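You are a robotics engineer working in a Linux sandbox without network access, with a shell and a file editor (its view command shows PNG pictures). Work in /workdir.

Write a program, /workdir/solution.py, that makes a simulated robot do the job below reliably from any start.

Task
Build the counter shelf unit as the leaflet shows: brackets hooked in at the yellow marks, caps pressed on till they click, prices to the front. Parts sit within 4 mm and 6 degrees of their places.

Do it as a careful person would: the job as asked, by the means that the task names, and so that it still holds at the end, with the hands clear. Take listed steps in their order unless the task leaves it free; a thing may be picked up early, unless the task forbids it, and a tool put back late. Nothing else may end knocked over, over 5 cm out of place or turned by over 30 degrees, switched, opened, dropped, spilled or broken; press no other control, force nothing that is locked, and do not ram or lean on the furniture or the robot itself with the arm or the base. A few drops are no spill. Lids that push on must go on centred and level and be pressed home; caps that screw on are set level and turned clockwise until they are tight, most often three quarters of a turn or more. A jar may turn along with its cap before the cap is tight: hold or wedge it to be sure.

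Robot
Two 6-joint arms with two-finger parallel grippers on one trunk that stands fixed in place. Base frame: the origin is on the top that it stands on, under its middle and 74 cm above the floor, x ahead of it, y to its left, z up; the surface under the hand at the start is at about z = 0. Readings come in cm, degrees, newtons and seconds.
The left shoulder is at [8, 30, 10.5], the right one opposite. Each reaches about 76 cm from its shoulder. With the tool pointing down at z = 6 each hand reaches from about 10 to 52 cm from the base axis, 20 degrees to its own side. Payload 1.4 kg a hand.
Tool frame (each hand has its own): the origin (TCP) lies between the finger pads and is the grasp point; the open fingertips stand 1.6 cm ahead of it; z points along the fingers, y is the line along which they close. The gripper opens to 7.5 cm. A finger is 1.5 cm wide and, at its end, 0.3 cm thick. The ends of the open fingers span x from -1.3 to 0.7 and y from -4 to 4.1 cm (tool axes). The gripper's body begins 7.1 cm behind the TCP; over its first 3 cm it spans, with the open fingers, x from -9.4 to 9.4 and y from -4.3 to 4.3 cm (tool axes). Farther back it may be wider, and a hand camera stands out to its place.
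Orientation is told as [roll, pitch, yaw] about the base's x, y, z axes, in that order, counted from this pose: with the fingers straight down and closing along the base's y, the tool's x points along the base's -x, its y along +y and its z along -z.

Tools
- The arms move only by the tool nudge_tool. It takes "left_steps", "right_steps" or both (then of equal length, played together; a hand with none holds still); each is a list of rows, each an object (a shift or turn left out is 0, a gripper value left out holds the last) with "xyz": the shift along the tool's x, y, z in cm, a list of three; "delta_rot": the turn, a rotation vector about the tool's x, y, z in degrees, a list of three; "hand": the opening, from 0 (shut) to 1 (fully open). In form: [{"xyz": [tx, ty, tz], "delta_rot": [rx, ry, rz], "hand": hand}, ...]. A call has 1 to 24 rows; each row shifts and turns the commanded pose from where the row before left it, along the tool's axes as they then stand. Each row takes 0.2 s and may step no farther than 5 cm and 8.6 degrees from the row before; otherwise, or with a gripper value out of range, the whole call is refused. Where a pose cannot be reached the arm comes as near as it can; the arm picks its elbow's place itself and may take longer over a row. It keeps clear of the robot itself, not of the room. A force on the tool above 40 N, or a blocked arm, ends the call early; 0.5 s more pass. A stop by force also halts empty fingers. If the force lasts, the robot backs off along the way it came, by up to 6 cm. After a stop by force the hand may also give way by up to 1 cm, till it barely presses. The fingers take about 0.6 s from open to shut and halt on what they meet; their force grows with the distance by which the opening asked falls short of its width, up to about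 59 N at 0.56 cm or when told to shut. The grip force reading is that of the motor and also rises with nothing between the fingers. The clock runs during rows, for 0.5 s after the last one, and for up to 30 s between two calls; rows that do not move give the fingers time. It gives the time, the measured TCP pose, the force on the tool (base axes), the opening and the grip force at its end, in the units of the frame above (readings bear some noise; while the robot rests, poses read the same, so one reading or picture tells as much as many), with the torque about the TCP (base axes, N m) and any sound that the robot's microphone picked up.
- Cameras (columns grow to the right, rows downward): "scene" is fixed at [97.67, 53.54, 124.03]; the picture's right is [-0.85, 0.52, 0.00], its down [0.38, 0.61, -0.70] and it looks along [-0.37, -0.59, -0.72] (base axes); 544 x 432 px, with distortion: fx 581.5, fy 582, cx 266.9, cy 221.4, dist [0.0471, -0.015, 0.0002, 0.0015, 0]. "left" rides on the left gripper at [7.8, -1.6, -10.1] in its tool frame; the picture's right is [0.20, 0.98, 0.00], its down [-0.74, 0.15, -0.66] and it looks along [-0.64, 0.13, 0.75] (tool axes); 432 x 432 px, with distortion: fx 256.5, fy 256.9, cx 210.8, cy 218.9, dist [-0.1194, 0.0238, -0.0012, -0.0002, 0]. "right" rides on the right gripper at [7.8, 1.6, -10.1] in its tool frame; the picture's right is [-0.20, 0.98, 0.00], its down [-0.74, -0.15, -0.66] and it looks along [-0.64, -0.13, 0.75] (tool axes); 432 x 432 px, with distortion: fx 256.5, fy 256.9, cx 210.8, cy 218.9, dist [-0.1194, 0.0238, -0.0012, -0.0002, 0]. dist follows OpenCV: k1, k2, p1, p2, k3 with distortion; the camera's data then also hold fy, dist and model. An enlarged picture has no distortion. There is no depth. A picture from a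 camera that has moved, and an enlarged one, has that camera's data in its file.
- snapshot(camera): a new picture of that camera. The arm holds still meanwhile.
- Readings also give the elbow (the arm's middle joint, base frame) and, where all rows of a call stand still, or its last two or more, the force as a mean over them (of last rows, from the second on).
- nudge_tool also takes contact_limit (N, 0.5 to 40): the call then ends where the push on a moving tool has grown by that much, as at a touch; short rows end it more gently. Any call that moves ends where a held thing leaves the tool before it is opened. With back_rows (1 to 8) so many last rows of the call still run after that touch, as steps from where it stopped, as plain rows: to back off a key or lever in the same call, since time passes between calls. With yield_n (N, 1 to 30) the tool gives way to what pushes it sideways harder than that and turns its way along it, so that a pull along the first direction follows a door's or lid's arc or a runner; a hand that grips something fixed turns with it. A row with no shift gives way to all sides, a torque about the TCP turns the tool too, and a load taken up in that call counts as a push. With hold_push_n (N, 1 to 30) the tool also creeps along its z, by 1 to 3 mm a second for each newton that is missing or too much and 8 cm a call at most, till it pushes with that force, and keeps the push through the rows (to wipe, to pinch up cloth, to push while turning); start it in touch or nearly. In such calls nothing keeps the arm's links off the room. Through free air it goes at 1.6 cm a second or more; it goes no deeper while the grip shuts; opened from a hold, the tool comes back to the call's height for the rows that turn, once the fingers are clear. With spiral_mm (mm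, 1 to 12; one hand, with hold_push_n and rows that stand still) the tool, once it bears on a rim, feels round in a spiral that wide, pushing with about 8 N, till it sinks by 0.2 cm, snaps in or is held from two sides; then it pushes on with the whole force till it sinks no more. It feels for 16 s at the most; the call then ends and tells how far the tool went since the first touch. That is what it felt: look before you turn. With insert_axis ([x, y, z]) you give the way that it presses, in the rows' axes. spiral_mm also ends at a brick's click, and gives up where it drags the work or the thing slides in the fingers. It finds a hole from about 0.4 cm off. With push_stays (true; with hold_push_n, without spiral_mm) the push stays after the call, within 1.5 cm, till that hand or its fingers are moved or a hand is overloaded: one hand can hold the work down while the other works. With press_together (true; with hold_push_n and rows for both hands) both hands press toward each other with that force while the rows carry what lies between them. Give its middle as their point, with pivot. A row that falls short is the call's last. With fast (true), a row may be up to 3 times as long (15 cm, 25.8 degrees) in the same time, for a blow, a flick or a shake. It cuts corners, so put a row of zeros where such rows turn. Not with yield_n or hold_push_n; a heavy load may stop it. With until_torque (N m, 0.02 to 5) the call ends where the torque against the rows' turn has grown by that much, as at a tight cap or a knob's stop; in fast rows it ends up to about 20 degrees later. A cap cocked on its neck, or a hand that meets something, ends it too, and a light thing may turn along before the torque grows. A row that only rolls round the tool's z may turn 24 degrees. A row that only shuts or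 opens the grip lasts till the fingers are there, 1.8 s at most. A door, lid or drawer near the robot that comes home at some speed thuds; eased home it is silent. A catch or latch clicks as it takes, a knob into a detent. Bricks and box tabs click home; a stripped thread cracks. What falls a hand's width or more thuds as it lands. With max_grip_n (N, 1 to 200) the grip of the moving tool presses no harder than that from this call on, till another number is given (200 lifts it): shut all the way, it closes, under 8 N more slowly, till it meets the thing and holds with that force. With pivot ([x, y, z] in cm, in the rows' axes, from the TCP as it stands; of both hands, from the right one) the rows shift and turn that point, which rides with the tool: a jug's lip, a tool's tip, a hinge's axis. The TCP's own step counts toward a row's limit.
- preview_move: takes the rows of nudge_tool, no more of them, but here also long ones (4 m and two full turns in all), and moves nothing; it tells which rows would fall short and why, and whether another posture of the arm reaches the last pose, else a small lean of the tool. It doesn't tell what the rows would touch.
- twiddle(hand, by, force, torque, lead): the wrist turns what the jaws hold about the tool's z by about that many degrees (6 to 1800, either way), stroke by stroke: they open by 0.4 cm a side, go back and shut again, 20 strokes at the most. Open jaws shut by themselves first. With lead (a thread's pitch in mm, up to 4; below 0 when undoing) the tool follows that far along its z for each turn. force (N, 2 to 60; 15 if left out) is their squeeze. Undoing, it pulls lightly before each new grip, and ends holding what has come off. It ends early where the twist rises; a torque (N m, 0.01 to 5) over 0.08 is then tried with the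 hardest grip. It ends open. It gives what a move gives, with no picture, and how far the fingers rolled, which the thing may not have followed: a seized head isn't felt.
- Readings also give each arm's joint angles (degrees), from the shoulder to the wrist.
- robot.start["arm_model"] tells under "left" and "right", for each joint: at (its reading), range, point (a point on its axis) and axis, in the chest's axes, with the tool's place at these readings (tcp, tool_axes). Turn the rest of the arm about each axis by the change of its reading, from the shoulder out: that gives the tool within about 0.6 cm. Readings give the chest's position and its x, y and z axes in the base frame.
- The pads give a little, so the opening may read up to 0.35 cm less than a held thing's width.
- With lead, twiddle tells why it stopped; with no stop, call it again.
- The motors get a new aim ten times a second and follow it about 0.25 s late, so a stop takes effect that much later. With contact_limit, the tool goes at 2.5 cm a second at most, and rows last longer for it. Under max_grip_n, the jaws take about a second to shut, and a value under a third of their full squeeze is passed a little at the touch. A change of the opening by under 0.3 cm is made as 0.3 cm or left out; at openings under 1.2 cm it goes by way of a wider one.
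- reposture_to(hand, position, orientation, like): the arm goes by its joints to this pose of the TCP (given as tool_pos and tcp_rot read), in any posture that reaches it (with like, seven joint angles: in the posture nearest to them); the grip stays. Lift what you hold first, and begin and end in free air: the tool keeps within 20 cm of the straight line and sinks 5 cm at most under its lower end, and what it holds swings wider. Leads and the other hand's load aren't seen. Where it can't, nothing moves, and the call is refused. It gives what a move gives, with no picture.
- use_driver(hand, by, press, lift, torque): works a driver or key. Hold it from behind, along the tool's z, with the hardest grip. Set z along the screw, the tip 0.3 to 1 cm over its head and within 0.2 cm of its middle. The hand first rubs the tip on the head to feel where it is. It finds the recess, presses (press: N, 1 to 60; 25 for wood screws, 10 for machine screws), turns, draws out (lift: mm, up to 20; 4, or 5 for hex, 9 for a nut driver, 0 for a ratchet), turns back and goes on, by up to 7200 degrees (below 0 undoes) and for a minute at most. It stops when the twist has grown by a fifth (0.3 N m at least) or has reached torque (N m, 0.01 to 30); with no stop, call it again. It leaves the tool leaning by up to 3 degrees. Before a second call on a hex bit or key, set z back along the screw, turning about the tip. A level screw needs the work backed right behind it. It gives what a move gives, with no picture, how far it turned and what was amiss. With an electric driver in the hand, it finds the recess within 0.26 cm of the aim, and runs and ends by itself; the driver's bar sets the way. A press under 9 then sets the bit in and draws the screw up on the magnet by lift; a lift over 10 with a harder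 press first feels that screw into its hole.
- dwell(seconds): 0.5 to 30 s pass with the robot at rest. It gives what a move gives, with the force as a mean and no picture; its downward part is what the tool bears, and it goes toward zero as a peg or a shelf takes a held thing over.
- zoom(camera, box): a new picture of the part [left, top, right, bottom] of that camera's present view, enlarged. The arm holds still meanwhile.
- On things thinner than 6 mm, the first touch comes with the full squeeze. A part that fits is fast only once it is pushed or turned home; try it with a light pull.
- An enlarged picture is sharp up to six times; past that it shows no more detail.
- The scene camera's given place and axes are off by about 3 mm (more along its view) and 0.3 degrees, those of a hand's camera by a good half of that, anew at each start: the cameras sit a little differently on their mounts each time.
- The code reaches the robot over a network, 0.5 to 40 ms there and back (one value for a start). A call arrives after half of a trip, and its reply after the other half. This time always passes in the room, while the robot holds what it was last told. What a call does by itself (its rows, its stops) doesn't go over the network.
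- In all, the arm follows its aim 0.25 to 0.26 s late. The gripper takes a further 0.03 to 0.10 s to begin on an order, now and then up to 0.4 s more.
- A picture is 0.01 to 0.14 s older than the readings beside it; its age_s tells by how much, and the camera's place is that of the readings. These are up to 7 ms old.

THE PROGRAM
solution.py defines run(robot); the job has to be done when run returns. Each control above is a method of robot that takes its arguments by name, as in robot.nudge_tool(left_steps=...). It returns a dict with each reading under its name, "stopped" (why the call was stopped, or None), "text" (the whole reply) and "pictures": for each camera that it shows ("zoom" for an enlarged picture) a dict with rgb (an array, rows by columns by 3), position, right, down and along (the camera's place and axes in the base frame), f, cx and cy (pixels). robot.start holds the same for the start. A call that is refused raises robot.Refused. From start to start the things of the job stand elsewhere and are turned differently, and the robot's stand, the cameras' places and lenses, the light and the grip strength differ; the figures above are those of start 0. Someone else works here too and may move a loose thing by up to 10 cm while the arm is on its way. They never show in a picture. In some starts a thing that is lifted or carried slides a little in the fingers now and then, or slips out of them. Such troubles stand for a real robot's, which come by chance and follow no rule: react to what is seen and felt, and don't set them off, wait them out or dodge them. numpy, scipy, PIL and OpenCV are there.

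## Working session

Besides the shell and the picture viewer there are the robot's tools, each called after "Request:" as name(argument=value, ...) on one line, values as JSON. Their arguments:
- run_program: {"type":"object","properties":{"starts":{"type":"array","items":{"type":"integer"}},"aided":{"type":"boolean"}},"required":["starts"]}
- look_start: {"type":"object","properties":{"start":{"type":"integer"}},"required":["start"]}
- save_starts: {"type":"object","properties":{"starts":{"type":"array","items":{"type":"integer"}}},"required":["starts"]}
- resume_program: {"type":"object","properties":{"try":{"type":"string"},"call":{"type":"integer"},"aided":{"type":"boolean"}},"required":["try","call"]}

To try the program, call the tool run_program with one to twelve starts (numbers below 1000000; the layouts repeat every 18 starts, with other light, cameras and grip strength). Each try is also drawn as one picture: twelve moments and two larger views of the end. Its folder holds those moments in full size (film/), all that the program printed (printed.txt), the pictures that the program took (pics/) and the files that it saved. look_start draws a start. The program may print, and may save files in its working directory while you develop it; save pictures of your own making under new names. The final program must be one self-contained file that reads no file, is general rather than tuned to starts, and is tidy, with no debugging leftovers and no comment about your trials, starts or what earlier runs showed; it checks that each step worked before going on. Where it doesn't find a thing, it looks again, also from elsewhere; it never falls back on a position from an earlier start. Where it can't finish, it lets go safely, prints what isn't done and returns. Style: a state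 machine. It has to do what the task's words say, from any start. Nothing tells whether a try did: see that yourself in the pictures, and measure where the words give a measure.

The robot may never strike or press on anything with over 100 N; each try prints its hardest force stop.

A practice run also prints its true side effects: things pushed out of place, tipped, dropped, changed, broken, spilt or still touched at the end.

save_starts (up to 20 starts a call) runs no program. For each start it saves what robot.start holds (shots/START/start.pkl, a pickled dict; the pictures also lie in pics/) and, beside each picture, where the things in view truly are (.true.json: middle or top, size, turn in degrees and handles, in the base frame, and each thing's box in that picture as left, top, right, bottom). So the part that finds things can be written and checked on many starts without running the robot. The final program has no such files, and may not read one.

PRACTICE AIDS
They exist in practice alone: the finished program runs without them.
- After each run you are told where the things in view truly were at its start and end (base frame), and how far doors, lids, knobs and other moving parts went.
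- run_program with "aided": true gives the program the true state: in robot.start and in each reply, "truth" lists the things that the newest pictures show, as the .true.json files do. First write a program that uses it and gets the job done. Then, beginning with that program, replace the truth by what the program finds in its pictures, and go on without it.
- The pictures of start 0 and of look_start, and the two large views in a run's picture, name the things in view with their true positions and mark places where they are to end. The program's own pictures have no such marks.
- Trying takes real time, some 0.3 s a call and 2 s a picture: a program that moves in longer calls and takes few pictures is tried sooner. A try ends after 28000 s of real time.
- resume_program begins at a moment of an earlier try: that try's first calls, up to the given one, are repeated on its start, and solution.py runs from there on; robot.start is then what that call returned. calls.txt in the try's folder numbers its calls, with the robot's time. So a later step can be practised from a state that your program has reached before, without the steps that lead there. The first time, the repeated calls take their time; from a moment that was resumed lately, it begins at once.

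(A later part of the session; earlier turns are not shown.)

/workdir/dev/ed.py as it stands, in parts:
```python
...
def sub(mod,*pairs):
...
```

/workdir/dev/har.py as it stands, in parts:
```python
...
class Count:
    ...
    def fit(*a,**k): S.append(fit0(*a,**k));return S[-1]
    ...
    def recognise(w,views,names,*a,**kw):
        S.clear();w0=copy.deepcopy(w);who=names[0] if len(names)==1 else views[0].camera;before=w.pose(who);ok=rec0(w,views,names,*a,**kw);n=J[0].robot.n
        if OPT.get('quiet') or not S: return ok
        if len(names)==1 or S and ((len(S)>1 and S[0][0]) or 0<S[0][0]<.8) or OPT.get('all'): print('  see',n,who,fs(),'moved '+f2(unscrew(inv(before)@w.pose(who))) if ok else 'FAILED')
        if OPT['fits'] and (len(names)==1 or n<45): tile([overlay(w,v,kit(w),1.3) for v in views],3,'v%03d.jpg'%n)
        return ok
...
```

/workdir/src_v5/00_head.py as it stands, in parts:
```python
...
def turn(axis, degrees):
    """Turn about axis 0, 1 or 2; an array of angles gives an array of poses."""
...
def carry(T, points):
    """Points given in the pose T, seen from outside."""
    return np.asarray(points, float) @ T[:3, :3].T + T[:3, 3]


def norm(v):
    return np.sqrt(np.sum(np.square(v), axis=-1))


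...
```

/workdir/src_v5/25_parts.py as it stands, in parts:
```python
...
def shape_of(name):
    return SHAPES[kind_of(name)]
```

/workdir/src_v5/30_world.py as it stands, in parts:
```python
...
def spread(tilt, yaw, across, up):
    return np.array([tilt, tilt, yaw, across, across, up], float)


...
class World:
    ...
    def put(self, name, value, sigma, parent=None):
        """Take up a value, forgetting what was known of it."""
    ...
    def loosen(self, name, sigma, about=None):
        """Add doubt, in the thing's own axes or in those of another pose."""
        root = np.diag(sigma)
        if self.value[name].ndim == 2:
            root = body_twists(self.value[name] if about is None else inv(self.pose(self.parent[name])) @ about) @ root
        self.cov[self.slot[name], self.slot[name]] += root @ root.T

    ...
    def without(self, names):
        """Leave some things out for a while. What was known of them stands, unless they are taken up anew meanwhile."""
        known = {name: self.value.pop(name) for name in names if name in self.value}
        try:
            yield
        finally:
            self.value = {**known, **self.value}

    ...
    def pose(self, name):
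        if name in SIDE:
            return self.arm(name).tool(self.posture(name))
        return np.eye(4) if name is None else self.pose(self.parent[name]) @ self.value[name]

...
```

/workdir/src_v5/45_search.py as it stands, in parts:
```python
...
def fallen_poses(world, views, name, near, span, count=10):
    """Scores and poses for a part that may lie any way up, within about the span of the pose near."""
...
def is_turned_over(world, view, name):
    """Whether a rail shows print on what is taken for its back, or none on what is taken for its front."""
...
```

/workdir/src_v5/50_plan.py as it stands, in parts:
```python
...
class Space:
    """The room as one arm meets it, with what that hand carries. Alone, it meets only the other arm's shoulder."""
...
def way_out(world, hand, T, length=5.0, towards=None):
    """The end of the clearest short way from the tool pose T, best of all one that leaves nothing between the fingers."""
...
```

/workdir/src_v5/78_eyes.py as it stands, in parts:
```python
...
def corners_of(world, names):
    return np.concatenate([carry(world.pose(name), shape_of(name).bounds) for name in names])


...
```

```bash
cd /workdir && cat src/00_head.py src/25_parts.py src/50_plan.py src/60_motion.py src/70_grasp.py; cat sol
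```

```text
"""Builds the counter shelf unit: uprights, back panels, caps, then brackets, shelf and price rail twice."""
import collections
import contextlib
import copy
import itertools

import cv2
import numpy as np
from scipy.ndimage import grey_erosion
from scipy.spatial import ConvexHull
from scipy.spatial.distance import cdist
from scipy.spatial.transform import Rotation

RNG = np.random.default_rng(1)


# ---------------------------------------------------------------- geometry (cm, degrees, 4 x 4 poses)

def at(x=0.0, y=0.0, z=0.0):
    T = np.eye(4)
    T[:3, 3] = x, y, z
    return T


def turn(axis, degrees):
    """Turn about axis 0, 1 or 2; an array of angles gives an array of poses."""
    a = np.radians(degrees)
    i, j = (axis + 1) % 3, (axis + 2) % 3
    T = np.zeros(np.shape(a) + (4, 4))
    T[..., 3, 3] = T[..., axis, axis] = 1
    T[..., i, i] = T[..., j, j] = np.cos(a)
    T[..., j, i], T[..., i, j] = np.sin(a), -np.sin(a)
    return T


def screw(step):
    """The pose of a six-vector: rotation vector, then shift."""
    T = at(*step[3:])
    T[:3, :3] = cv2.Rodrigues(np.radians(np.array(step[:3], float)))[0]
    return T


def unscrew(T):
    return np.r_[Rotation.from_matrix(T[:3, :3]).as_rotvec(degrees=True), T[:3, 3]]


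def inv(T):
    return np.linalg.inv(T)


def carry(T, points):
    """Points given in the pose T, seen from outside."""
    return np.asarray(points, float) @ T[:3, :3].T + T[:3, 3]


def norm(v):
    return np.sqrt(np.sum(np.square(v), axis=-1))


def unit(v):
    return v / np.maximum(norm(v), 1e-9)[..., None]


def yaw_of(T):
    return np.degrees(np.arctan2(T[1, 0], T[0, 0]))


def flat(T, z=0.0):
    return at(T[0, 3], T[1, 3], z) @ turn(2, yaw_of(T))


def between(A, B, share):
    return A @ screw(share * unscrew(inv(A) @ B))


def random_turns(count):
    poses = np.tile(np.eye(4), (count, 1, 1))
    poses[:, :3, :3] = Rotation.from_quat(RNG.normal(size=(count, 4))).as_matrix()
    return poses


def axes_pose(position, x, y, z):
    u, _, v = np.linalg.svd(np.array([x, y, z], float).T)
    T = at(*position)
    T[:3, :3] = u @ v
    return T


DOWN = turn(1, 180)
UP = np.array([0, 0, 1.0])


def mirrored(outline):
    return [(s * a, b) for s in (-1, 1) for a, b in outline]


def base_shape():
    y, z, socket = (-13.46, 13.46), (0, 5.06), (-7.68, -4.72)
    ridge = [box((-8.48, socket[0]), y, z), box((socket[1], -4), y, z), box(socket, y, (0, 4.8))]
    ridge += [box(socket, span, z) for span in ((y[0], -12.59), (-9.41, 9.41), (12.59, y[1]))]
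    plate = box((-4, 8.48), y, (0, 2.53))
    return Shape([plate] + ridge, blocks=[plate, box((-8.5, -4), y, z)])


def upright_shape():
    y, z = (-1.4, 1.4), (0, 26)
    spigot = np.r_[ring(0.445, 26), ring(0.445, 26.75), ring(0.3, 26.9)]
    marks = [(np.array([(1.3, s * a, h + b) for a, b in ((0.47, 0), (1.12, 0), (1.12, 1.88), (0.47, 1.88))]), np.eye(3)[0])
             for s in (-1, 1) for h in (6.56, 9.56, 18.56, 21.56)]
    return Shape([box((-0.56, 1.3), y, z), box((-1.3, -0.96), y, z), box((-0.96, -0.56), (-0.7, 0.7), z), spigot], marks,
                 [box((-1.3, 1.3), y, z), spigot])


def bracket_shape():
    y = (-0.15, 0.15)
    solids = [prism([(0, 0), (9, 0), (9, -1.54), (1.9, -5.2), (0, -5.2)], 1, y),
              box((9, 11.06), y, (-1.54, 0)), box((10.58, 11.06), y, (0, 0.6))]
    for z in (0, -3):
        head = [(-0.39, 0), (-0.88, 0), (-1.03, -0.15), (-1.03, -1.17), (-0.85, -1.36), (-0.53, -1.36), (-0.39, -1.05)]
        solids += [box((-0.39, 0), y, (z - 0.66, z)), prism(np.add(head, (0, z)), 1, y)]
    return Shape(solids, blocks=[box((-1, 4), y, (-5.2, 0)), box((4, 7), y, (-3.8, 0)), box((7, 11), y, (-2, 0)), solids[2]])


def shelf_shape():
    plate = box((-5.1, 5.1), (-12.4, 12.4), (0, 0.24))
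    lip = prism([(4.85, 0.24), (5.1, 0.24), (5.1, 2.3), (5.0, 2.45), (4.95, 2.45), (4.85, 2.3)], 1, (-12.15, 12.15))
    sides = [box((-5.1, 5.1), (s * 12.15, s * 12.4), (0.24, 2.44)) for s in (-1, 1)]
    ribs = [prism(mirrored([(10.67, 0), (10.67, -0.3), (10.2, -0.8)]), 0, (-4.57, -2.97)), box((3.02, 4.2), (-8.6, 8.6), (-0.8, 0))]
    return Shape([plate, lip, *sides, *ribs])


def tray_shape():
    solids = [box((-1.6, 11.56), (-13.24, 13.75), (0, 0.49)), box((9.57, 11.37), (-13.04, 2.95), (0.49, 4.2)),
              box((-0.8, 3.9), (-13.04, 2.95), (0.49, 1.1))]
    cheeks = [box((9.57, 11.37), 1.16 - 4.2 * k + s * np.array((0.24, 0.6)), (4.2, 5)) for k in range(4) for s in (-1, 1)]
    return Shape(solids + cheeks, blocks=solids)


# Each part has its front towards x. The rack holds uprights, panels and rails, the tray brackets, the board shelves.
SHAPES = {
    'base': base_shape(),
    'upright': upright_shape(),
    'panel': Shape([prism(mirrored([(9.9, 0), (10.2, 0.3), (10.2, 6.7), (9.9, 7)]), 0, (-0.15, 0.15))]),
    'cap': Shape([np.r_[ring(1.47, 0), ring(1.47, 1.43)]]),
    'bracket': bracket_shape(),
    'shelf': shelf_shape(),
    'rail': Shape([box((-0.46, 0.46), (-11.79, 11.79), (-2.6, 0))]),
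    'rack': Shape([box((-12.5, 12.5), (-10.53, 5.66), (0, 2)), box((-12.5, 12.5), (5.66, 10.68), (0, 4))]),
    'tray': tray_shape(),
    'board': Shape([box((-12.2, 12.2), (-12.95, 12.95), (0, 0.65))]),
    'leaflet': Shape([prism([(0, 0), (-15.1, 26.2), (-15.35, 26.05), (-0.3, 0)], 1, (-21.2, 21.2))],
                     blocks=[box((-20, -k), (-21.2, 21.2), (0, 1.75 * k + 1.75)) for k in range(15)]),
    'pole': Shape([box((-30, x), (-y, y), (0, z)) for x, y, z in ((5.5, 5.5, 5), (3.5, 4, 12), (1, 3, 18), (-1, 3, 90))]),
    'mount': Shape([box((-3.8, 3.8), (-10, 10), (0, 0.5))], blocks=[box((-3.8, 3.8), (-11, 11), (0, 6.5))]),
    'clutter': Shape([box((-15, 15), (0, 30), (0, 11))]),
    'wall': Shape([box((-25, -19), (-150, 150), (0, 100)), box((-19, 13), (-150, 150), (74, 100))]),
}
WEIGHTS = {'upright': 2.0, 'panel': 0.5, 'cap': 0.1, 'bracket': 0.4, 'shelf': 1.0, 'rail': 0.3}  # newtons
HOMES = {'upright 1': ('rack', at(2, 8.28, 0.4)), 'upright 2': ('rack', at(-8, 8.28, 0.4)),
         **{f'panel {k + 1}': ('rack', at(0, -2.24 - 3.3 * k, 0.4) @ turn(2, 90)) for k in range(3)},
         **{f'rail {k + 1}': ('rack', at(0, 1.08 + 3.2 * k, 2.98) @ turn(2, 90)) for k in range(2)},
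         **{f'bracket {k + 1}': ('tray', at(0, 1.16 - 4.2 * k, 5.8)) for k in range(4)},
         **{f'shelf {k + 1}': ('board', at(6.2 - 12.4 * k, 0, 1.45)) for k in range(2)}}


def kind_of(name):
    return name.split()[0]


def shape_of(name):
    return SHAPES[kind_of(name)]


# ---------------------------------------------------------------- keeping clear

CORNERS = {1: 1.4, 2: 0.8, 3: 0.3}  # how far the links' corners stand out of their balls


def fill_with_balls(shape, T):
    """Balls that fill a shape in the pose T."""
    balls = []
    for low, high in shape.blocks:
        radius = (high - low).min() / 2
        rows = [np.linspace(a + radius, b - radius, int((b - a - 2 * radius) / 1.8 + 1.99)) for a, b in zip(low, high)]
        balls += [(*centre, radius) for centre in carry(T, box(*rows))]
    return np.array(balls)


class Space:
    """The room as one arm meets it, with what that hand carries. Alone, it meets only the other arm's shoulder."""

    def __init__(self, world, hand, opening=None, ignore=(), alone=False, floor=0):
        self.arm, self.floor = world.arm(hand), floor
        self.balls = arm_balls(hand, world.opening[hand] if opening is None else opening)
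        self.balls[6][:, 3] -= (1 - norm(self.balls[6][:, :3]) / 10).clip(0, 0.8)  # the fingertips need less room
        names = [name for name in world.things() if name not in ignore]
        load = [fill_with_balls(shape_of(name), world.value[name]) for name in names if world.parent[name] == hand]
        self.balls[6] = np.concatenate([self.balls[6]] + load)
        self.corners = np.concatenate([np.full(len(balls), CORNERS.get(link, 0)) for link, balls in self.balls.items()])
        self.things = [(shape_of(name), world.pose(name)) for name in names if world.parent[name] != hand]
        centres, radii = world.balls(OTHER[hand])
        self.other = (centres[:1], radii[:1] + 2) if alone else (centres, radii + (radii > 2))

    def gap(self, q, enough=2.5):
        """The least gap, up to enough, for each of the postures."""
        centres, radii = place_balls(self.balls, self.arm.links(np.atleast_2d(q)))
        upper, gripper = len(self.balls[1]), len(self.balls[6])
        own = norm(centres[:, :upper:2, None] - centres[:, None, -gripper:]) - radii[:upper:2, None] - radii[-gripper:]
        radii = radii + self.corners
        gaps = np.minimum(centres[..., 2] - radii - self.floor, enough)
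        lows, highs = np.moveaxis(centres, 2, 0) - radii - enough, np.moveaxis(centres, 2, 0) + radii + enough

        def close_to(points, margin=0):
            return np.nonzero(((lows < points.max(0)[:, None, None] + margin) & (highs > points.min(0)[:, None, None] - margin)).all(0))

        for shape, T in self.things:
            near = close_to(carry(T, shape.extent))
            if len(near[0]):
                gaps[near] = np.minimum(gaps[near], shape.distance(carry(inv(T), centres[near])) - radii[near[1]])
        near = close_to(self.other[0], self.other[1].max())
        if len(near[0]):
            gaps[near] = np.minimum(gaps[near], (cdist(centres[near], self.other[0]) - self.other[1]).min(1) - radii[near[1]])
        gaps[:, :upper] = 3 * gaps[:, :upper] + 1  # the upper arm strays least
        return np.minimum(gaps[:, 2:].min(1), own.min((1, 2)) - 0.5)

    def clearance(self, q, enough=2.5):
        """The same, where three degrees to a joint's limit count as a cm."""
        return np.minimum(self.gap(q, enough), joint_margin(q) / 3)

    def room(self, ways, enough=2.5):
        """The least clearance along each of the ways; a way is a row of tool poses."""
        q = self.arm.posture(ways)
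        gaps = np.minimum(joint_margin(q).min(-1) / 3, enough)
        for k in range(q.shape[-2]):
            live = gaps > 0
            if live.any():
                gaps[live] = np.minimum(gaps[live], self.clearance(q[live][:, k], enough))
        return gaps

    def route(self, start, goal, wanted):
        """Postures from start to goal with straight, clear ways between them, or None."""
        ends = np.array([start, goal])
        at_ends = self.clearance(ends) - 0.15

        def advance(a, b):
            way = np.linspace(a, b, int(np.abs(b - a).max() / 2) + 2)
            need = np.minimum((at_ends + 0.04 * np.abs(way[:, None] - ends).max(2)).min(1), wanted)
            for k in range(0, len(way), 16):
                blocked = np.flatnonzero(self.clearance(way[k:k + 16], wanted) < need[k:k + 16])
                if len(blocked):
                    return way[max(k + blocked[0] - 2, 0)], False
            return b, True

        if advance(start, goal)[1]:
            return [start, goal]
        trees = [[(start, None)], [(goal, None)]]
        for attempt in range(1200):
            aim = (ends[attempt // 2 % 2] + RNG.normal(size=6) * RNG.choice([10, 25, 50])).clip(LOW + 6, HIGH - 6)
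            for tree in trees[::1 if attempt % 2 else -1]:
                node = min(tree, key=lambda n: norm(n[0] - aim))
                aim, arrived = advance(node[0], aim)
                if not arrived and norm(aim - node[0]) < 1:
                    break
                tree.append((aim, node))
            if arrived:
                break
        else:
            return None
        path = []
        for node in (trees[1][-1][1], trees[0][-1]):
            while node:
                path.append(node[0])
                node = node[1]
            path.reverse()
        for _ in range(60):
            if len(path) < 3:
                break
            i, j = sorted(RNG.choice(len(path) - 1, 2, replace=False))
            a, b = (path[k] + RNG.random() * (path[k + 1] - path[k]) for k in (i, j))
            if advance(a, b)[1]:
                path[i + 1:j + 1] = [a, b]
        return path


def way_out(world, hand, T, length=5.0, towards=None):
    """The end of the clearest short way from the tool pose T, best of all one that leaves nothing between the fingers."""
    steps = RNG.normal(size=(160, 6)) * np.repeat([(0, 0, 0, 1, 0, 1), (0, 12, 0, 1, 0, 1), (0, 0, 0, 1, 0.4, 1), (6, 8, 6, 1, 0.5, 1)], 40, 0)
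    wish = -UP if towards is None else towards @ T[:3, :3]
    steps[0] = 0
    steps[:, 3:] = length * unit(steps[:, 3:] + wish)
    ways = np.array([[T @ screw(share * step) for share in np.linspace(0.1, 1, 8)] for step in steps])
    q = world.arm(hand).posture(ways)
    gaps, margins = Space(world, hand).gap(q.reshape(-1, 6)).reshape(len(q), -1), joint_margin(q)
    merits = gaps.min(1) + 0.5 * gaps.clip(None, 0.7).mean(1) + 0.3 * Space(world, hand, 0).gap(q[:, -1])
    merits += 0.5 * margins.clip(None, 1).mean(1) + 0.03 * margins[:, -1].clip(None, 6)
    merits -= 2 * np.maximum(np.abs(steps[:, 4]) - 0.25 * world.opening[hand], 0)  # the fingers have little slack sideways
    return ways[np.argmax(merits + 0.1 * unit(steps[:, 3:]) @ wish - 0.005 * norm(steps[:, :3])), -1]


def postures_to_see(world, hand, target, distances, room=3.3, floor=0):
    """Free postures in which the hand's camera has the target in view between these distances."""
    count = 80000
    cameras = random_turns(count)
    seen = unit(RNG.uniform((-0.5, -0.55, 1), (0.5, -0.15, 1), (count, 3))) * RNG.uniform(*distances, (count, 1))
    cameras[:, :3, 3] = target - np.einsum('nij,nj->ni', cameras[:, :3, :3], seen)
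    q = world.arm(hand).posture(cameras @ inv(HAND_CAMERA[hand]))
    q = q[np.argsort(-np.minimum(joint_margin(q), 100 - np.abs(q[:, 0])).clip(None, 12))[:600]]
    gaps = Space(world, hand).clearance(q, 4) + np.minimum(world.arm(hand).tool(q)[:, 2, 3] - floor, 0)
    return q[gaps > min(gaps.max() - 0.7, room)]


# ---------------------------------------------------------------- moving and looking

FRICTION = np.array([0.2, 0.1, 0.1, 0.2, 0.3, 0.28])  # degrees that a joint trails its order
LOAD_FRICTION = np.array([0, 0.07, 0.075, 0.27, 0.1, 0])  # and more for each N m that it bears
COMPLIANCE = np.degrees(0.01 / np.array([80, 80, 80, 12, 12, 12]))  # degrees per N cm
MOST_STRAIN = 17  # a joint that is held back by much more than this counts as blocked
MOST_LAG = 3  # in free air a joint never stays this far behind
SHAKE = np.array([1, 1, -1, 1, -1, 1])


class Trouble(Exception):
    """A step did not go as it should."""


def read_joints(reply, hand):
    """The joint readings, sharpened by the finer reading of the tool's place."""
    j, s = reply[hand + '_joint angles'], -SIDE[hand]
    q = np.array([s * j[0], j[1], j[3], j[4], s * (j[5] - 90), s * j[6]])
    places = RECKONED[hand].tool(q + np.r_[np.zeros((1, 6)), np.eye(6)])[:, :3, 3]
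    slopes = places[1:] - places[0]
    return q + slopes @ np.linalg.solve(slopes.T @ slopes + 0.1 * np.eye(3), reply[hand + '_tool_pos'] - places[0])


def row_lengths(postures, hand):
    """The steps between postures, as shares of what one row may do."""
< truncated lines 337-358 >
...}, False
        self.sag, self.push = dict.fromkeys(SIDE, np.zeros(6)), dict.fromkeys(SIDE, np.zeros(6))
        scene = robot.start['pictures']['scene']
        world.put('scene camera', axes_pose(*(scene[k] for k in ('position', 'right', 'down', 'along'))), spread(0.3, 0.3, 0.3, 0.6))
        self.lens = {camera: View(camera + ' camera', picture) for camera, picture in robot.start['pictures'].items()}
        for hand, arm in RECKONED.items():
            world.put(hand + ' foot', arm.foot, np.array([0.25, 1, 0, 1.2, 0.6, 0.4]))
            world.put(hand + ' zeros', np.zeros(6), ZEROS_SPREAD)
            world.put(hand + ' bend', BEND, BEND_SPREAD)
            world.put(hand + ' play', np.zeros(6), np.zeros(6))
            world.put(hand + ' camera', HAND_CAMERA[hand], spread(0.2, 0.2, 0.15, 0.25), hand)
            for x, z in ((40, 11), (25, 5), (35, 25)):  # an arm's readings are set true for the tool pointing down ahead of it
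                world.joints[hand] = arm.posture(at(x, arm.foot[1, 3], z) @ DOWN)
                world.observe(hand, (x, arm.foot[1, 3], z), 0.12)
            world.loosen(hand + ' play', PLAY)
            world.joints[hand] = self.order[hand] = read_joints(robot.start, hand)
        self.take(robot.start)

    def take(self, reply):
        self.reply = reply
        for hand in SIDE:
            q = read_joints(reply, hand)
            self.world.fade(hand + ' play', np.exp(-np.abs(q - self.world.joints[hand]).max() / 25), PLAY)
            self.world.joints[hand], self.world.opening[hand] = q, reply[hand + '_opening']
        return reply

    def call(self, control, **arguments):
        try:
            reply = getattr(self.robot, control)(**arguments)
        except self.robot.Refused as refusal:
            raise Trouble(f'{control} was refused: {refusal}') from refusal
        self.clicked |= any(line.startswith('heard') and ('snap' in line or 'click' in line) for line in reply['text'].splitlines())
        return reply

    def anchor(self, hand, q):
        """Order a posture close by outright, so that the rows after it count from a known pose."""
        T, s = RECKONED[hand].tool(q), -SIDE[hand]
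        angles = Rotation.from_matrix((T @ DOWN)[:3, :3]).as_euler('xyz', degrees=True)
        like = np.array([s * q[0], q[1], 0, q[2], q[3], s * q[4] + 90, s * q[5]])
        with contextlib.suppress(Trouble):
            self.take(self.call('reposture_to', hand=hand, position=T[:3, 3].tolist(), orientation=angles.tolist(), like=like.tolist()))
            self.order[hand] = q

    def send(self, hand, rows):
        reply = self.take(self.call('nudge_tool', **{hand + '_steps': rows}))
        if reply['stopped'] or 'out of reach' in reply['text']:
            self.order[hand], self.push[hand] = self.world.joints[hand], np.zeros(6)
            self.anchor(hand, self.world.joints[hand] + self.sag[hand])
            raise Trouble(f'the {hand} arm stopped: {reply["stopped"] or "out of reach"}')

    def play(self, hand, postures):
        """Order the postures, one row for each unless the step is too long for a row."""
        postures = np.vstack([self.order[hand], np.clip(postures, LOW + 0.3, HIGH - 0.3)])
        counts = row_lengths(postures, hand).astype(int) + 1
        postures = np.concatenate([np.linspace(a, b, n + 1)[1:] for a, b, n in zip(postures, postures[1:], counts)])
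        for batch in np.array_split(postures, -(-len(postures) // 24)):
            poses = RECKONED[hand].tool(np.vstack([self.order[hand], batch]))
            steps = [unscrew(inv(a) @ b).tolist() for a, b in zip(poses, poses[1:])]
            self.order[hand] = batch[-1]
            self.send(hand, [{'delta_rot': step[:3], 'xyz': step[3:]} for step in steps])

    def follow(self, hand, rows, pushes, shake):
        """Take the arm through postures, one a row, each with its push (torque about the origin, force).

        Each joint is ordered ahead by its sag, its friction and its load; shaking keeps it from sticking.
        """
        world, last, orders = self.world, self.world.joints[hand], []
        for q, push in zip(rows, pushes):
            poses = world.arm(hand).links(q)
            aim = q - world.give(hand, q - world.give(hand, q))
            friction = FRICTION + LOAD_FRICTION * np.abs(weight_torques(poses))
            for name in world.riders(hand):
                push = push + force_at(carry(poses[6] @ world.value[name], shape_of(name).middle), WEIGHTS[kind_of(name)] * UP)
            strain = COMPLIANCE * np.degrees(push @ joint_twists(poses))
            rest = aim + self.sag[hand] + strain / max(np.abs(strain).max() / MOST_STRAIN, 1)
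            orders.append(rest + friction * (np.tanh((aim - last) / 0.04) + shake * SHAKE * (-1) ** len(orders)))
            last = aim
        self.push[hand] = pushes[-1]
        self.play(hand, orders + [orders[-1], rest])
        return last - world.joints[hand]

    def drive(self, hand, path, pace=0.9, space=None, push=np.zeros(6), shake=0.0):
        """Take the arm along a path of postures, slowly where the space is tight, building up a push on the way."""
        path = [self.world.posture(hand), *path]
        fine = np.concatenate([np.linspace(a, b, int(np.abs(b - a).max()) + 2) for a, b in zip(path, path[1:])])
        if space:
            pace = pace * (space.clearance(fine[1:], 4) / 4).clip(0.2)
        count = np.r_[0, np.cumsum(row_lengths(fine, hand) / pace + 1e-9)]
        times = np.linspace(0, count[-1], int(count[-1]) + 2)[1:]
        rows = np.stack([np.interp(times, count, column) for column in fine.T], 1)
        lacking = np.maximum(1 - np.arange(1, len(rows) + 1) / min(len(rows), 4), 0)
        return self.follow(hand, rows, push - np.outer(lacking, push - self.push[hand]), shake)

    def glide(self, hand, T, pace=0.25, **options):
        """Move the tool straight to T."""
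        path = self.world.arm(hand).posture(np.array([between(self.world.pose(hand), T, share) for share in np.linspace(0.1, 1, 10)]))
        if joint_margin(path).min() < -4:
            raise Trouble(f'the {hand} arm cannot reach')
        return self.drive(hand, path.clip(LOW, HIGH), pace, **options)

    def relax(self, hand):
        """Stop pushing."""
        if self.push[hand].any() or np.abs(self.order[hand] - self.world.joints[hand]).max() > MOST_LAG:
            self.glide(hand, self.world.pose(hand))

    def learn_sag(self, hand, lag, gain):
        """Take up how far the arm fell short in what should be free air."""
        if np.abs(lag).max() > MOST_LAG:
            self.relax(hand)
            raise Trouble(f'something holds the {hand} arm back')
        self.sag[hand] = (self.sag[hand] + gain * lag.clip(-1, 1)).clip(-1.5, 1.5)

    def settle(self, hand, T, points=((0, 0, 0),), within=0.1):
        """In free air, bring the tool to T, till these points of it are that close to their places."""
        for gain in (0.7, 0.5, 0.4, 0.4, 0.3, 0.3):
            if norm(carry(T, points) - carry(self.world.pose(hand), points)).max() < within:
                break
            self.learn_sag(hand, self.glide(hand, T), gain)

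    def travel(self, hand, q):
        """Go to the posture q round whatever is in the way."""
        space, start = Space(self.world, hand), self.world.posture(hand)
        path = space.route(start, q, 2.5) or space.route(start, q, 1.2) or space.route(start, q, 0.3)
        if not path:
            raise Trouble(f'the {hand} arm has no clear way')
        self.anchor(hand, self.order[hand])
        self.learn_sag(hand, self.drive(hand, path[1:], space=space), 0.7)

    def grip(self, hand, opening):
        if abs(opening - self.world.opening[hand]) > 0.25:
            self.send(hand, [{'hand': float(min(opening / 7.5, 1))}] * 3)

    def snapshot(self, camera):
        return View(camera + ' camera', self.call('snapshot', camera=camera)['pictures'][camera])

    def zoom(self, camera, points, rim=10):
        """An enlarged view of the points."""
        lens = self.lens[camera]
        pixels = lens.pixels(carry(inv(self.world.pose(camera + ' camera')), points)).clip(0, lens.size)
        low, high = pixels.min(0) - rim, pixels.max(0) + rim
        half = lens.size / 2 * np.clip(((high - low) / lens.size).max(), 1 / 6, 0.99)
        middle = np.clip((low + high) / 2, half, lens.size - 1 - half)
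        corners = [int(v) for v in np.r_[middle - half, middle + half]]
        return View(camera + ' camera', self.call('zoom', camera=camera, box=corners)['pictures']['zoom'])


# ---------------------------------------------------------------- where the parts go and how to hold them

def hook_way(z):
    return [(3.0, 0, z + 0.9), (1.15, 0, z + 0.9), (1.3, 0, z)]


# In the leaflet's order: what bears each part, and its way in the bearers' axes: in free air, just entered, seated.
UPRIGHTS = ('upright 1', 'upright 2')
STEPS = {
    **{f'upright {k + 1}': (('base',), [(-6.2, y, 5.7), (-6.2, y, 3.2), (-6.2, y, 0.6)]) for k, y in enumerate((-11, 11))},
    **{f'panel {k + 1}': (UPRIGHTS, [(-0.76, 0, 26.6), (-0.76, 0, 24.4), (-0.76, 0, 4.48 + 7 * k)]) for k in range(3)},
    **{f'cap {k + 1}': ((UPRIGHTS[k],), [(0, 0, 27.5), (0, 0, 26.15), (0, 0, 26)]) for k in range(2)},
}
for tier, height in ((1, 10.26), (2, 22.26)):
    STEPS.update({f'bracket {2 * tier - 1 + k}': ((UPRIGHTS[k],), hook_way(height)) for k in range(2)})
    STEPS[f'shelf {tier}'] = (f'bracket {2 * tier - 1}', f'bracket {2 * tier}'), [(5.6, 0, 1.9), (5.35, 0, 0.1), (5.33, 0, 0)]
    STEPS[f'rail {tier}'] = (f'shelf {tier}',), [(4.98, 0, 5.6), (4.98, 0, 3.7), (4.98, 0, 3.35)]

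LIFT = {'upright': 6, 'panel': 7.5, 'cap': 3, 'bracket': 4, 'shelf': 4, 'rail': 4}
WIDTHS = {'base': (4.5, 27, 5), 'rack': (25, 5, 4), 'upright': (2.6, 2.8, 27), 'panel': (0.3, 20.4, 7), 'cap': (2.95, 2.95, 1.5),
          'bracket': (12, 0.3, 2.14), 'shelf': (0.25, 0.25, 0.25), 'rail': (0.92, 23.6, 2.6)}  # between the pads, along each axis
SYMMETRY = {'panel': (0, 180), 'cap': range(0, 360, 15)}


def way_of(world, name):
    """The poses that a part goes through to its seat, as its bearers now stand."""
    bearers, offsets = STEPS[name]
    poses = [world.pose(bearer) for bearer in bearers]
    if len(poses) == 1:
        return np.array([poses[0] @ at(*offset) for offset in offsets])
    ends = zip(carry(poses[0], offsets), carry(poses[1], offsets))
    return np.array([axes_pose((a + b) / 2, np.cross(unit(b - a), UP), unit(b - a), UP) for a, b in ends])


def sits_right(world, name, leeway=1.0):
    miss = unscrew(inv(way_of(world, name)[-1]) @ world.pose(name))
    return norm(miss[3:]) < 0.35 * leeway and norm(miss[:2 if name.startswith('cap') else 3]) < 5 * leeway


PAD = at(0.1, 0, 0.9)  # the middle of the pads, in the tool's axes
GRIP_TORQUE = 10  # N cm that the pads bear before a part swings between them


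def pinches(points, yaws, tilts, roll=0):
    return [(*point, roll, yaw, tilt) for point in points for yaw in yaws for tilt in tilts]


class Grasps:
    """Tool poses in a part's axes: the pads at a point, the fingers rolled about x, turned about z and then tilted."""

    def __init__(self, kind, best, rows):
        shape, rows = SHAPES[kind], np.array(rows, float)
        poses = turn(0, rows[:, 3]) @ turn(2, rows[:, 4]) @ turn(1, -rows[:, 5]) @ DOWN
        poses[:, :3, 3] = rows[:, :3]
        self.kind, self.turns, poses = kind, turn(2, np.array(SYMMETRY.get(kind, [0]))), poses @ inv(PAD)
        bodies = [hand_balls('right', self.opening(T))[:-2 * len(FINGER)] for T in poses]
        clear = [(shape.distance(carry(T, body[:, :3])) - body[:, 3]).min() > 0.5 for T, body in zip(poses, bodies)]
        self.poses, self.rows = poses[clear], rows[clear]
        self.flaw = 0.004 * norm(self.rows[:, :3] - best) ** 2 + 0.0005 * np.abs(self.rows[:, 5]) + 0.003 * self.rows[:, 3]
        self.flaw += (WEIGHTS.get(kind, 0) * norm((self.rows[:, :3] - best)[:, :2]) / GRIP_TORQUE) ** 4

    def width(self, grasps):
        return np.array(WIDTHS[self.kind])[np.abs(grasps[..., :3, 1]).argmax(-1)]

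    def opening(self, grasps):
        return np.clip(1.3 * self.width(grasps) + 0.8, 1.5, 7.5)

    def room(self, world, hand, name, way, poses=None):
        """For each grasp, the room that the arm has along a way of the part, and the part's best turn about its own axis."""
        poses = self.poses if poses is None else poses
        gaps, openings = np.zeros((len(poses), len(self.turns))), self.opening(poses)
        for opening in set(openings):
            ways = np.array(way) @ self.turns[:, None] @ poses[openings == opening, None, None]
            gaps[openings == opening] = Space(world, hand, opening, [name], alone=True).room(ways)
        return gaps.max(1), self.turns[gaps.argmax(1)]


ALL_ROUND = range(-180, 180, 10)
FACE_ON = np.r_[-120:-59:10, 60:121:10]  # for a part that lies flat
GRASPS = {kind: Grasps(kind, *family) for kind, family in {
    'base': ((-6.24, 0, 3.7), pinches([(-6.24, y, 3.7) for y in (-11.5, -8, -4, 0, 4, 8, 11.5)], (90, 270), range(-60, 61, 10))),
    'rack': ((0, 8.17, 3.3), pinches([(x, 8.17, 3.3) for x in range(-9, 10, 3)], (0, 180), range(-30, 31, 15))),
    'upright': ((0, 0, 12), pinches([(0, 0, z) for z in (10, 14, 18, 22)], (0, 90, 180, 270), range(-110, 111, 10))),
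    'panel': ((0, 0, 5.9), pinches([(0, y, 5.9) for y in np.r_[-7.5:-5.5:0.25, -5:9]], (270,), np.arange(-60, 71, 7.5))
              + pinches([(0.55, y, 3.5) for y in (-4, 0, 4)], (0, 180), FACE_ON, 90)),
    'cap': ((0, 0, 1), pinches([(0, 0, 1.0)], (0,), range(-45, 61, 5))),
    'bracket': ((5, 0, -2), pinches([(x, 0, -0.8) for x in (2.5, 4, 6, 7, 8, 9, 10)] + [(2.5, 0, -2.5), (4, 0, -2.5), (5.3, 0, -2.4),
                                    (6.5, 0, -2), (2, 0, -4.2)], (0, 180), ALL_ROUND) + pinches([(10.7, 0, -0.47)], (0, 180), ALL_ROUND, 90)),
    'shelf': ((4.98, 0, 1.4), pinches([(4.98, y, 1.4) for y in (-8, -6.5, -5, -3.5, -2, 0, 2, 3.5, 5, 6.5, 8)], (90, 270), range(-50, 66, 5))),
    'rail': ((0, 0, 0), pinches([(0, y, -0.2) for y in range(-8, 9, 2)], (90, 270), range(-50, 66, 5))
             + pinches([(0, y, -1.3) for y in (-5, 0, 5)], (0, 180), FACE_ON, 90)),
}.items()}


def room_to_fit(world, hand, name, poses=None):
    start, entered, seat = way_of(world, name)
    way = [start] + [between(seat, entered, share) for share in np.arange(0, 1, 8 / norm((seat - entered)[:3, 3]))]
    return GRASPS[kind_of(name)].room(world, hand, name, way, poses)


def room_to_pick(world, hand, name, poses=None):
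    T = world.pose(name)
    return GRASPS[kind_of(name)].room(world, hand, name, [T, at(z=LIFT[kind_of(name)]) @ T], poses)
#!/bin/bash
# usage: sol 'options' ['extra code']
cat > /workdir/solution.py <<F
import sys;sys.path.insert(0,'/workdir/dev')
from har import *
$2
def run(robot):
    sys.stdout=open('log.txt','w',1)
    go(robot,$1)
F
python -c "import runpy;runpy.run_path(\"/workdir/solution.py\")"
```

```bash
cd /workdir && cat dev/ed.py && cat > /tmp/e.py <<'E'
import sys; sys.path.insert(0,'/workdir/dev')
from ed import sub
sub('45', "70) > 0.06)", "70) > 0.095)")
sub('78', '''    def find_part(self, name):
        """Find a part where it last was or, any way up, round that place, looking from ever farther away."""
''', '''    def hunt(self, name, views, span):
        """Search the views for a part that may lie any way up round its last place, and take up the best match."""
        world, last, trials = self.world, self.world.pose(name), []
        with world.without([name]):
            for score, T in fallen_poses(world, views, name, last, span):
                trial = copy.deepcopy(world)
                trial.put(name, T, spread(2, 2, 0.2, 0.2))
                trials.append((score + fit(trial, views, [name])[0], trial))
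            merit, trial = max(trials, key=lambda item: item[0])
            if merit > 1.4:
                vars(world).update(vars(trial))
                world.loosen(name, spread(2, 1, 0.1, 0.1))
        return merit > 1.4

    def find_part(self, name):
        """Find a part where it last was or round that place, looking from ever farther away."""
''', '''        world, last = self.world, self.world.pose(name)
        corners, hand = corners_of(world, [name]), 'left' if last[1, 3] > 0 else 'right'
''', '''        world, middle = self.world, shape_of(name).middle
        corners, hand = corners_of(world, [name]), 'left' if world.pose(name)[1, 3] > 0 else 'right'
''', '''            if recognise(world, views, [name], doubt=lambda: world.loosen(name, spread(1, 1, 0.1, 0.1)), need=0.88):
                return True
            with world.without([name]):
                trials = []
                for score, T in fallen_poses(world, views, name, last, span):
                    trial = copy.deepcopy(world)
                    trial.put(name, T, spread(2, 2, 0.2, 0.2))
                    trials.append((score + fit(trial, views, [name])[0], trial))
                merit, trial = max(trials, key=lambda item: item[0])
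                if merit > 1.4:
                    vars(world).update(vars(trial))
                    world.loosen(name, spread(2, 1, 0.1, 0.1))
                    return True
        return False
''', '''            unmoved = recognise(world, views, [name], doubt=lambda: world.loosen(name, spread(1, 1, 0.1, 0.1)), need=0.88)
            if unmoved or self.hunt(name, views, span):
                if name.startswith('rail') and any(is_turned_over(world, view, name) for view in views):
                    world.put(name, world.pose(name) @ at(*middle) @ turn(1, 180) @ at(*-middle), spread(2, 1, 0.1, 0.1))
                return True
        return False
''')
sub('70', "(0.55, y, 3.5)", "(0.63, y, 3.5)")
sub('50', '''        balls += [(*centre, radius) for centre in carry(T, box(*rows))]''', '''        balls += [(*centre, radius + 0.04 * norm(centre)) for centre in carry(T, box(*rows))]''',
 '"""Balls that fill a shape in the pose T."""', '"""Balls that fill a held shape, in the pose T from the tool, with room for it to sway."""')
sub('85', "way_out(world, hand, start, 2.5, ", "way_out(world, hand, start, 3.5, ", "world.put(name, spot, spread(1, 1, 0.1, 0.2)", "world.put(name, spot, spread(1, 1, 0.15, 0.2)")
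E
python /tmp/e.py; sed -n 1,200p src/30_world.py | grep -n "without" -A16; grep -n "def put" -A18 src/30_world.py; cat dev/har.py
```

```text
import glob
def sub(mod,*pairs):
    f=glob.glob(f'/workdir/src/{mod}*')[0] if mod[0].isdigit() else '/workdir/'+mod
    s=open(f).read()
    for a,b in zip(pairs[::2],pairs[1::2]):
        if isinstance(a,tuple):
            i=s.index(a[0]);j=s.index(a[1],i+1) if a[1] else len(s);s=s[:i]+b+s[j:]
        else:
            assert s.count(a)==1,(s.count(a),a);s=s.replace(a,b)
    open(f,'w').write(s)
83:    def without(self, names):
84-        """Leave some things out for a while. What was known of them stands, unless they are taken up anew meanwhile."""
85-        known = {name: self.value.pop(name) for name in names if name in self.value}
86-        try:
87-            yield
88-        finally:
89-            self.value = {**known, **self.value}
90-
91-    def shift(self, step):
92-        for name, value in self.value.items():
93-            own = step[self.slot[name]]
94-            self.value[name] = value @ screw(np.linalg.solve(body_twists(value), own)) if value.ndim == 2 else value + own
95-
96-    def things(self):
97-        return [name for name in self.value if kind_of(name) in SHAPES]
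98-
99-    def riders(self, bearer):
37:    def put(self, name, value, sigma, parent=None):
38-        """Take up a value, forgetting what was known of it."""
39-        if name not in self.slot:
40-            self.slot[name] = slice(len(self.cov), len(self.cov) + len(sigma))
41-            self.cov = np.pad(self.cov, (0, len(sigma)))
42-        slot = self.slot[name]
43-        self.value[name], self.parent[name] = np.array(value, float), parent
44-        self.cov[slot], self.cov[:, slot] = 0, 0
45-        self.loosen(name, sigma)
46-
47-    def loosen(self, name, sigma, about=None):
48-        """Add doubt, in the thing's own axes or in those of another pose."""
49-        root = np.diag(sigma)
50-        if self.value[name].ndim == 2:
51-            root = body_twists(self.value[name] if about is None else inv(self.pose(self.parent[name])) @ about) @ root
52-        self.cov[self.slot[name], self.slot[name]] += root @ root.T
53-
54-    def loosen_together(self, names, sigma):
55-        """Add one common doubt to several poses that nothing bears."""
# development harness: logging, checkpoints, resume
import lib
from aid import *
import traceback
OPT=dict(truth=False,stop=lambda job,state:False,fits=True,moves=True,recover=True)
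class Count:
    def __init__(s,robot,n): s.__dict__.update(robot=robot,n=n,truth={})
    def __getattr__(s,k):
        f=getattr(s.robot,k)
        if k in('start','Refused'): return f
        def g(**kw):
            s.n+=1;r=f(**kw)
            if k in('zoom','snapshot'):
                t=r.get('truth') or [];s.truth[s.n]=s.__dict__['last']=t if isinstance(t,list) else t.get('things',[])
            extra=[l[:200] for l in r['text'].split('\n') if l and 'joints allow' not in l and 'stop' not in l[:8] and not l.startswith(('time_s','left_','right_','chest','truth','picture'))] if k not in('zoom','snapshot') else []
            if r['stopped'] or extra: print('  !',s.n,r['stopped'],extra)
            return r
        return g
J=[None]
def f2(v): return ' '.join('%.2f'%x for x in np.ravel(v))
SAID={}
def terr(w,truth):
    E={}
    for t in truth:
        N=[n for n in w.things() if kind_of(n)==KIND.get(t['name'])]
        if N and 'centre' in t:
            D={n:carry(w.pose(n),MID[kind_of(n)])-t['centre'] for n in N};n=min(D,key=lambda n:norm(D[n]))
            if n not in E or norm(D[n])>norm(E[n][0]): E[n]=D[n],t
    return E
def audit(s,truth,name=None):
    for n,(e,t) in terr(s.world,truth).items():
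        if norm(e)>(.5 if n==name else .8) and norm(e-SAID.get(n,0))>.5: print('Truth',s.robot.n,n,'in '+str(s.world.parent[n]),'off by',e.round(1),'at',t['centre'],'tilt',t.get('tilt'));SAID[n]=e
        elif norm(e)<.4: SAID.pop(n,None)
def patch():
    fit0,rec0=lib.fit,lib.recognise;S=[]
    def fit(*a,**k): S.append(fit0(*a,**k));return S[-1]
    fs=lambda:' '.join('%.0f/%.0f'%tuple(100*x) if x[1] else '%.0f'%(100*x[0]) for x in S)
    def recognise(w,views,names,*a,**kw):
        S.clear();w0=copy.deepcopy(w);who=names[0] if len(names)==1 else views[0].camera;before=w.pose(who);ok=rec0(w,views,names,*a,**kw);n=J[0].robot.n
        if OPT.get('quiet') or not S: return ok
        if len(names)==1 or S and ((len(S)>1 and S[0][0]) or 0<S[0][0]<.8) or OPT.get('all'): print('  see',n,who,fs(),'moved '+f2(unscrew(inv(before)@w.pose(who))) if ok else 'FAILED')
        if OPT['fits'] and (len(names)==1 or n<45): tile([overlay(w,v,kit(w),1.3) for v in views],3,'v%03d.jpg'%n)
        return ok
    lib.fit,lib.recognise=fit,recognise
    g0=Rig.glide
    def glide(s,hand,T,*a,**kw):
        r=g0(s,hand,T,*a,**kw);E=s.world.pose(hand)
        if OPT['moves'] and sys._getframe(1).f_code.co_name not in OPT.get('mute',('settle','slide','back_up','let_go','advance','seat')): print('   gl',s.robot.n,sys._getframe(1).f_code.co_name,hand[0],'err',f2((E-T)[:3,3]),'|',f2(T[:3,:3]@unscrew(inv(T)@E)[:3]),'F',wrench(s,hand)[:3].round(),'' if kw.get('push') is None else kw['push'][3:].round(1))
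        if sys._getframe(1).f_code.co_name in('advance','seat'): show(s,sys._getframe(1).f_code.co_name[:3])
        return r
    f0=Hands.feel
    def feel(s,n,g,d,F,W): f0(s,n,g,d,F,W);show(s,'w%.2f'%W)
    Hands.feel=feel
    def show(s,lab):
            n=s.todo[0];print('   ',lab,s.robot.n,'F%.1f'%norm(s.push.get(s.world.parent[n],np.zeros(6))[3:]),'part',f2(unscrew(inv(way_of(s.world,n)[-1])@s.world.pose(n))[[3,4,5]]),'|',' '.join('%.1f'%x for x in unscrew(inv(way_of(s.world,n)[-1])@s.world.pose(n))[:3]))
    Rig.glide=glide
    l0=Eyes.look
    def look(s,name,cameras,points=None,size=1.):
        n=s.robot.n;w=copy.deepcopy(s.world);w.cov=w.cov.astype(np.float32);t=time.process_time()
        try: l0(s,name,cameras,points,size)
        finally: audit(s,[t for k in range(n+1,s.robot.n+1) for t in s.robot.truth.get(k,[])],name);pickle.dump(dict(w=w,name=name,cameras=cameras,size=size,n=n,truth=[s.robot.truth.pop(k,None) for k in range(n+1,s.robot.n+1)],state=sys._getframe(1).f_code.co_name,cpu=time.process_time()-t),open('l%04d.pkl'%n,'wb'))
    Eyes.look=look
    k0=Eyes.take_stock
    def take_stock(s):
        k0(s);audit(s,s.robot.last)
        if s.stage=='calibrate' and s.robot.last:
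            E=terr(s.world,s.robot.last);e=np.array([x[0] for x in E.values()]);print('  cal',e.mean(0).round(2),'worst',list(E)[norm(e).argmax()],norm(e).max().round(2))
            for h in SIDE: print('  cal',h,s.world.value[h+' zeros'].round(1),unscrew(inv(RECKONED[h].foot)@s.world.value[h+' foot']).round(1))
    Eyes.take_stock=take_stock
    p0=Rig.grip
    def grip(s,hand,o):
        p0(s,hand,o)
        if o==0: print('  grip',s.robot.n,hand,s.world.opening[hand],s.reply[hand+'_grasp_force'])
    Rig.grip=grip
    s0=Eyes.search
    def search(s,cam,members,*a):
        S.clear();r=s0(s,cam,members,*a);n=next(iter(members));print('  search',s.robot.n,cam,n,fs()[:60],xyy(s.world.pose(n)) if r else 'NONE');return r
    Eyes.search=search
    fp0=Eyes.find_part
    def find_part(s,n):
        S.clear();r=fp0(s,n);T=s.world.pose(n);print('Find',s.robot.n,n,r,fs()[:60],carry(T,MID[kind_of(n)]).round(1),'tilt %.0f'%np.degrees(np.arccos(min(T[2,2],1))));audit(s,s.robot.truth.get(s.robot.n-1,[]),n);return r
    Eyes.find_part=find_part
    r0=Hands.reach
    def reach(s,hand,name,grasp,*a,**k):
        G=GRASPS[kind_of(name)];print('  reach',hand,name,G.rows[np.abs(G.poses-grasp).sum((1,2)).argmin()],s.world.arm(hand).posture(s.world.pose(name)@grasp).round());return r0(s,hand,name,grasp,*a,**k)
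    Hands.reach=reach
def key(reply): return 'st_%.1f_%s.pkl'%(reply['time_s'],'_'.join('%.0f'%v for v in reply['right_tool_pos']))
def go(robot,**opt):
    OPT.update(opt);patch()
    if robot.start['time_s']>0:
        if 'resume' not in OPT:
            for d in sorted(glob.glob('/workdir/runs/*_start*'))[::-1]:
                for l in open(d+'/calls.txt') if glob.glob(d+'/c0_*') else []:
                    p=l.split()
                    if len(p)>2 and p[1]=='%.1f'%robot.start['time_s'] and 'resume' not in OPT:
                        for f in glob.glob(f'{d}/c{p[0]}_*_{OPT.get("at","")}*.pkl'):
                            if norm(np.array(pickle.load(open(f,'rb'))[0]['reply']['right_tool_pos'])-robot.start['right_tool_pos'])<.1: OPT['resume']=d.split('/')[-1],int(p[0])
                if 'resume' in OPT: break
        f=glob.glob('/workdir/runs/%s/**/c%d_*.pkl'%OPT['resume'],recursive=True);f=sorted(f,key=lambda x:int(x.split('_')[-2]))[OPT.get('nth',-1)]
        job=Job.__new__(Job);d,name,n=pickle.load(open(f,'rb'));job.__dict__.update(d);job.robot=Count(robot,n);state=getattr(job,OPT.get('state',name))
        print('resumed',f,robot.start['time_s'],job.reply['time_s']);job.take(robot.start)
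    else:
        job=Job(Count(robot,0));state=job.survey
        if OPT['truth']: Job.find_kit=lambda s:from_truth(s.world,which(robot))
    J[0]=job;k=0;seen=[]
    if 'first' in OPT: OPT['first'](job)
    while state:
        k+=1;print('==',job.robot.n,state.__name__,job.todo[:1],'t%.0f cpu%.0f'%(job.reply['time_s'],time.process_time()),flush=True)
        d={a:b for a,b in job.__dict__.items() if a!='robot'};d['reply']={a:b for a,b in job.reply.items() if a!='pictures'}
        for v in job.lens.values(): v.rgb=v.image=None
        pickle.dump((d,state.__name__,job.robot.n),open('c%d_%d_%s.pkl'%(job.robot.n,k,state.__name__.replace('_','')),'wb'))
        seen.append((state.__name__,len(job.todo)))
        if OPT['stop'](job,state.__name__): break
        try: state=job.attempt(state) if OPT['recover'] else state()
        except Exception: print('FAILED',[(f.name,f.lineno) for f in traceback.extract_tb(sys.exc_info()[2])][1:],repr(sys.exc_info()[1]));break
    print('END',job.todo,job.faults)
    if 'last' in OPT: OPT['last'](job)
import sys
```

```bash
cd /workdir && cat > /tmp/e.py <<'E'
import sys; sys.path.insert(0,'/workdir/dev')
from ed import sub
sub('80', '''        room = np.r_[10 * Space(world, hand, ignore=[name]).room(ways[:1]), Space(world, hand, floor=-0.5).room(ways[1:])]
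''', '''        room = Space(world, hand, ignore=[name]).room(ways)
        room = np.r_[10 * room[0], np.minimum(room[1:], Space(world, hand, floor=-2).room(ways[1:]))]
''')
E
python /tmp/e.py; cat src/72_pass.py; ./sol "" && echo ok
```

```text
# ---------------------------------------------------------------- passing a part from hand to hand

PASSING_COST = 0.3


def cramp(room):
    """The cost of working with so little room."""
    return np.where(room > 0.1, np.exp(-2 * np.maximum(room, 0)), np.inf)


def passing_costs(grasps, hand, own, others):
    """The cost of passing a part from each of this hand's grasps to each of the other hand's."""
    mine, theirs = ([place_balls({0: hand_balls(h, grasps.opening(T))}, [T]) for T in poses]
                    for h, poses in ((hand, own), (OTHER[hand], others)))
    centres, radii = map(np.concatenate, zip(*mine))
    gaps = [((cdist(centres, balls[0]) - balls[1]).min(1) - radii).reshape(len(own), -1).min(1) for balls in theirs]
    return cramp(np.array(gaps).T - 0.3) + PASSING_COST


class Outlook:
    """For each hand and grasp, the cost of bringing a part to its seat with up to two passes between the hands."""

    def __init__(self, world, name, breadth):
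        self.grasps = GRASPS[kind_of(name)]
        self.costs = {hand: cramp(room_to_fit(world, hand, name)[0]) + self.grasps.flaw for hand in SIDE}
        for _ in range(2):
            self.costs = {hand: np.minimum(costs, self.passes(hand, self.grasps.poses, breadth)[1].min(1) + self.grasps.flaw)
                          for hand, costs in self.costs.items()}

    def passes(self, hand, own, count):
        """The other hand's best grasps, and the cost of going on by them from each of these."""
        best = np.argsort(self.costs[OTHER[hand]] + RNG.uniform(0, 0.3, len(self.grasps.poses)))[:count]
        turns = self.grasps.turns[:2]
        others = np.concatenate(turns[:, None] @ self.grasps.poses[best])
        return others, passing_costs(self.grasps, hand, own, others) + np.tile(self.costs[OTHER[hand]][best], len(turns))


def meeting_pose(world, name, grasp):
    """A pose of the held part, in free air, at which the other hand can take it by that grasp, or None."""
    giver, grasps, count = world.parent[name], GRASPS[kind_of(name)], 40000
    poses, middles = random_turns(count), RNG.uniform((20, -25, 14), (50, 25, 50), (count, 3))
    poses[:, :3, 3] = middles - poses[:, :3, :3] @ shape_of(name).middle
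    holds = {giver: inv(world.value[name]), OTHER[giver]: grasp}
    ways = {hand: poses[:, None] @ np.array([T, T @ at(z=-5)]) for hand, T in holds.items()}
    postures = {hand: world.arm(hand).posture(way) for hand, way in ways.items()}
    ease = np.min([joint_margin(q).min(1) for q in postures.values()], 0)
    best = np.argsort(0.2 * middles[:, 2] - np.minimum(ease, 20))[:200]
    room = np.min([Space(world, hand, grasps.opening(holds[hand]), [name] * (hand != giver), alone=True).room(way[best], 4)
                   for hand, way in ways.items()], 0)
    for k in best[room > max(room.max() - 1, 1.5)]:
        (a, a_radii), (b, b_radii) = (
            place_balls(arm_balls(hand, grasps.opening(holds[hand])), world.arm(hand).links(q[k, 0])) for hand, q in postures.items())
        both = a_radii[:, None] + b_radii
        if (cdist(a, b) - both - 1.5 * (both > 5)).min() > 0.3:
            return poses[k]
    return None
ok
```

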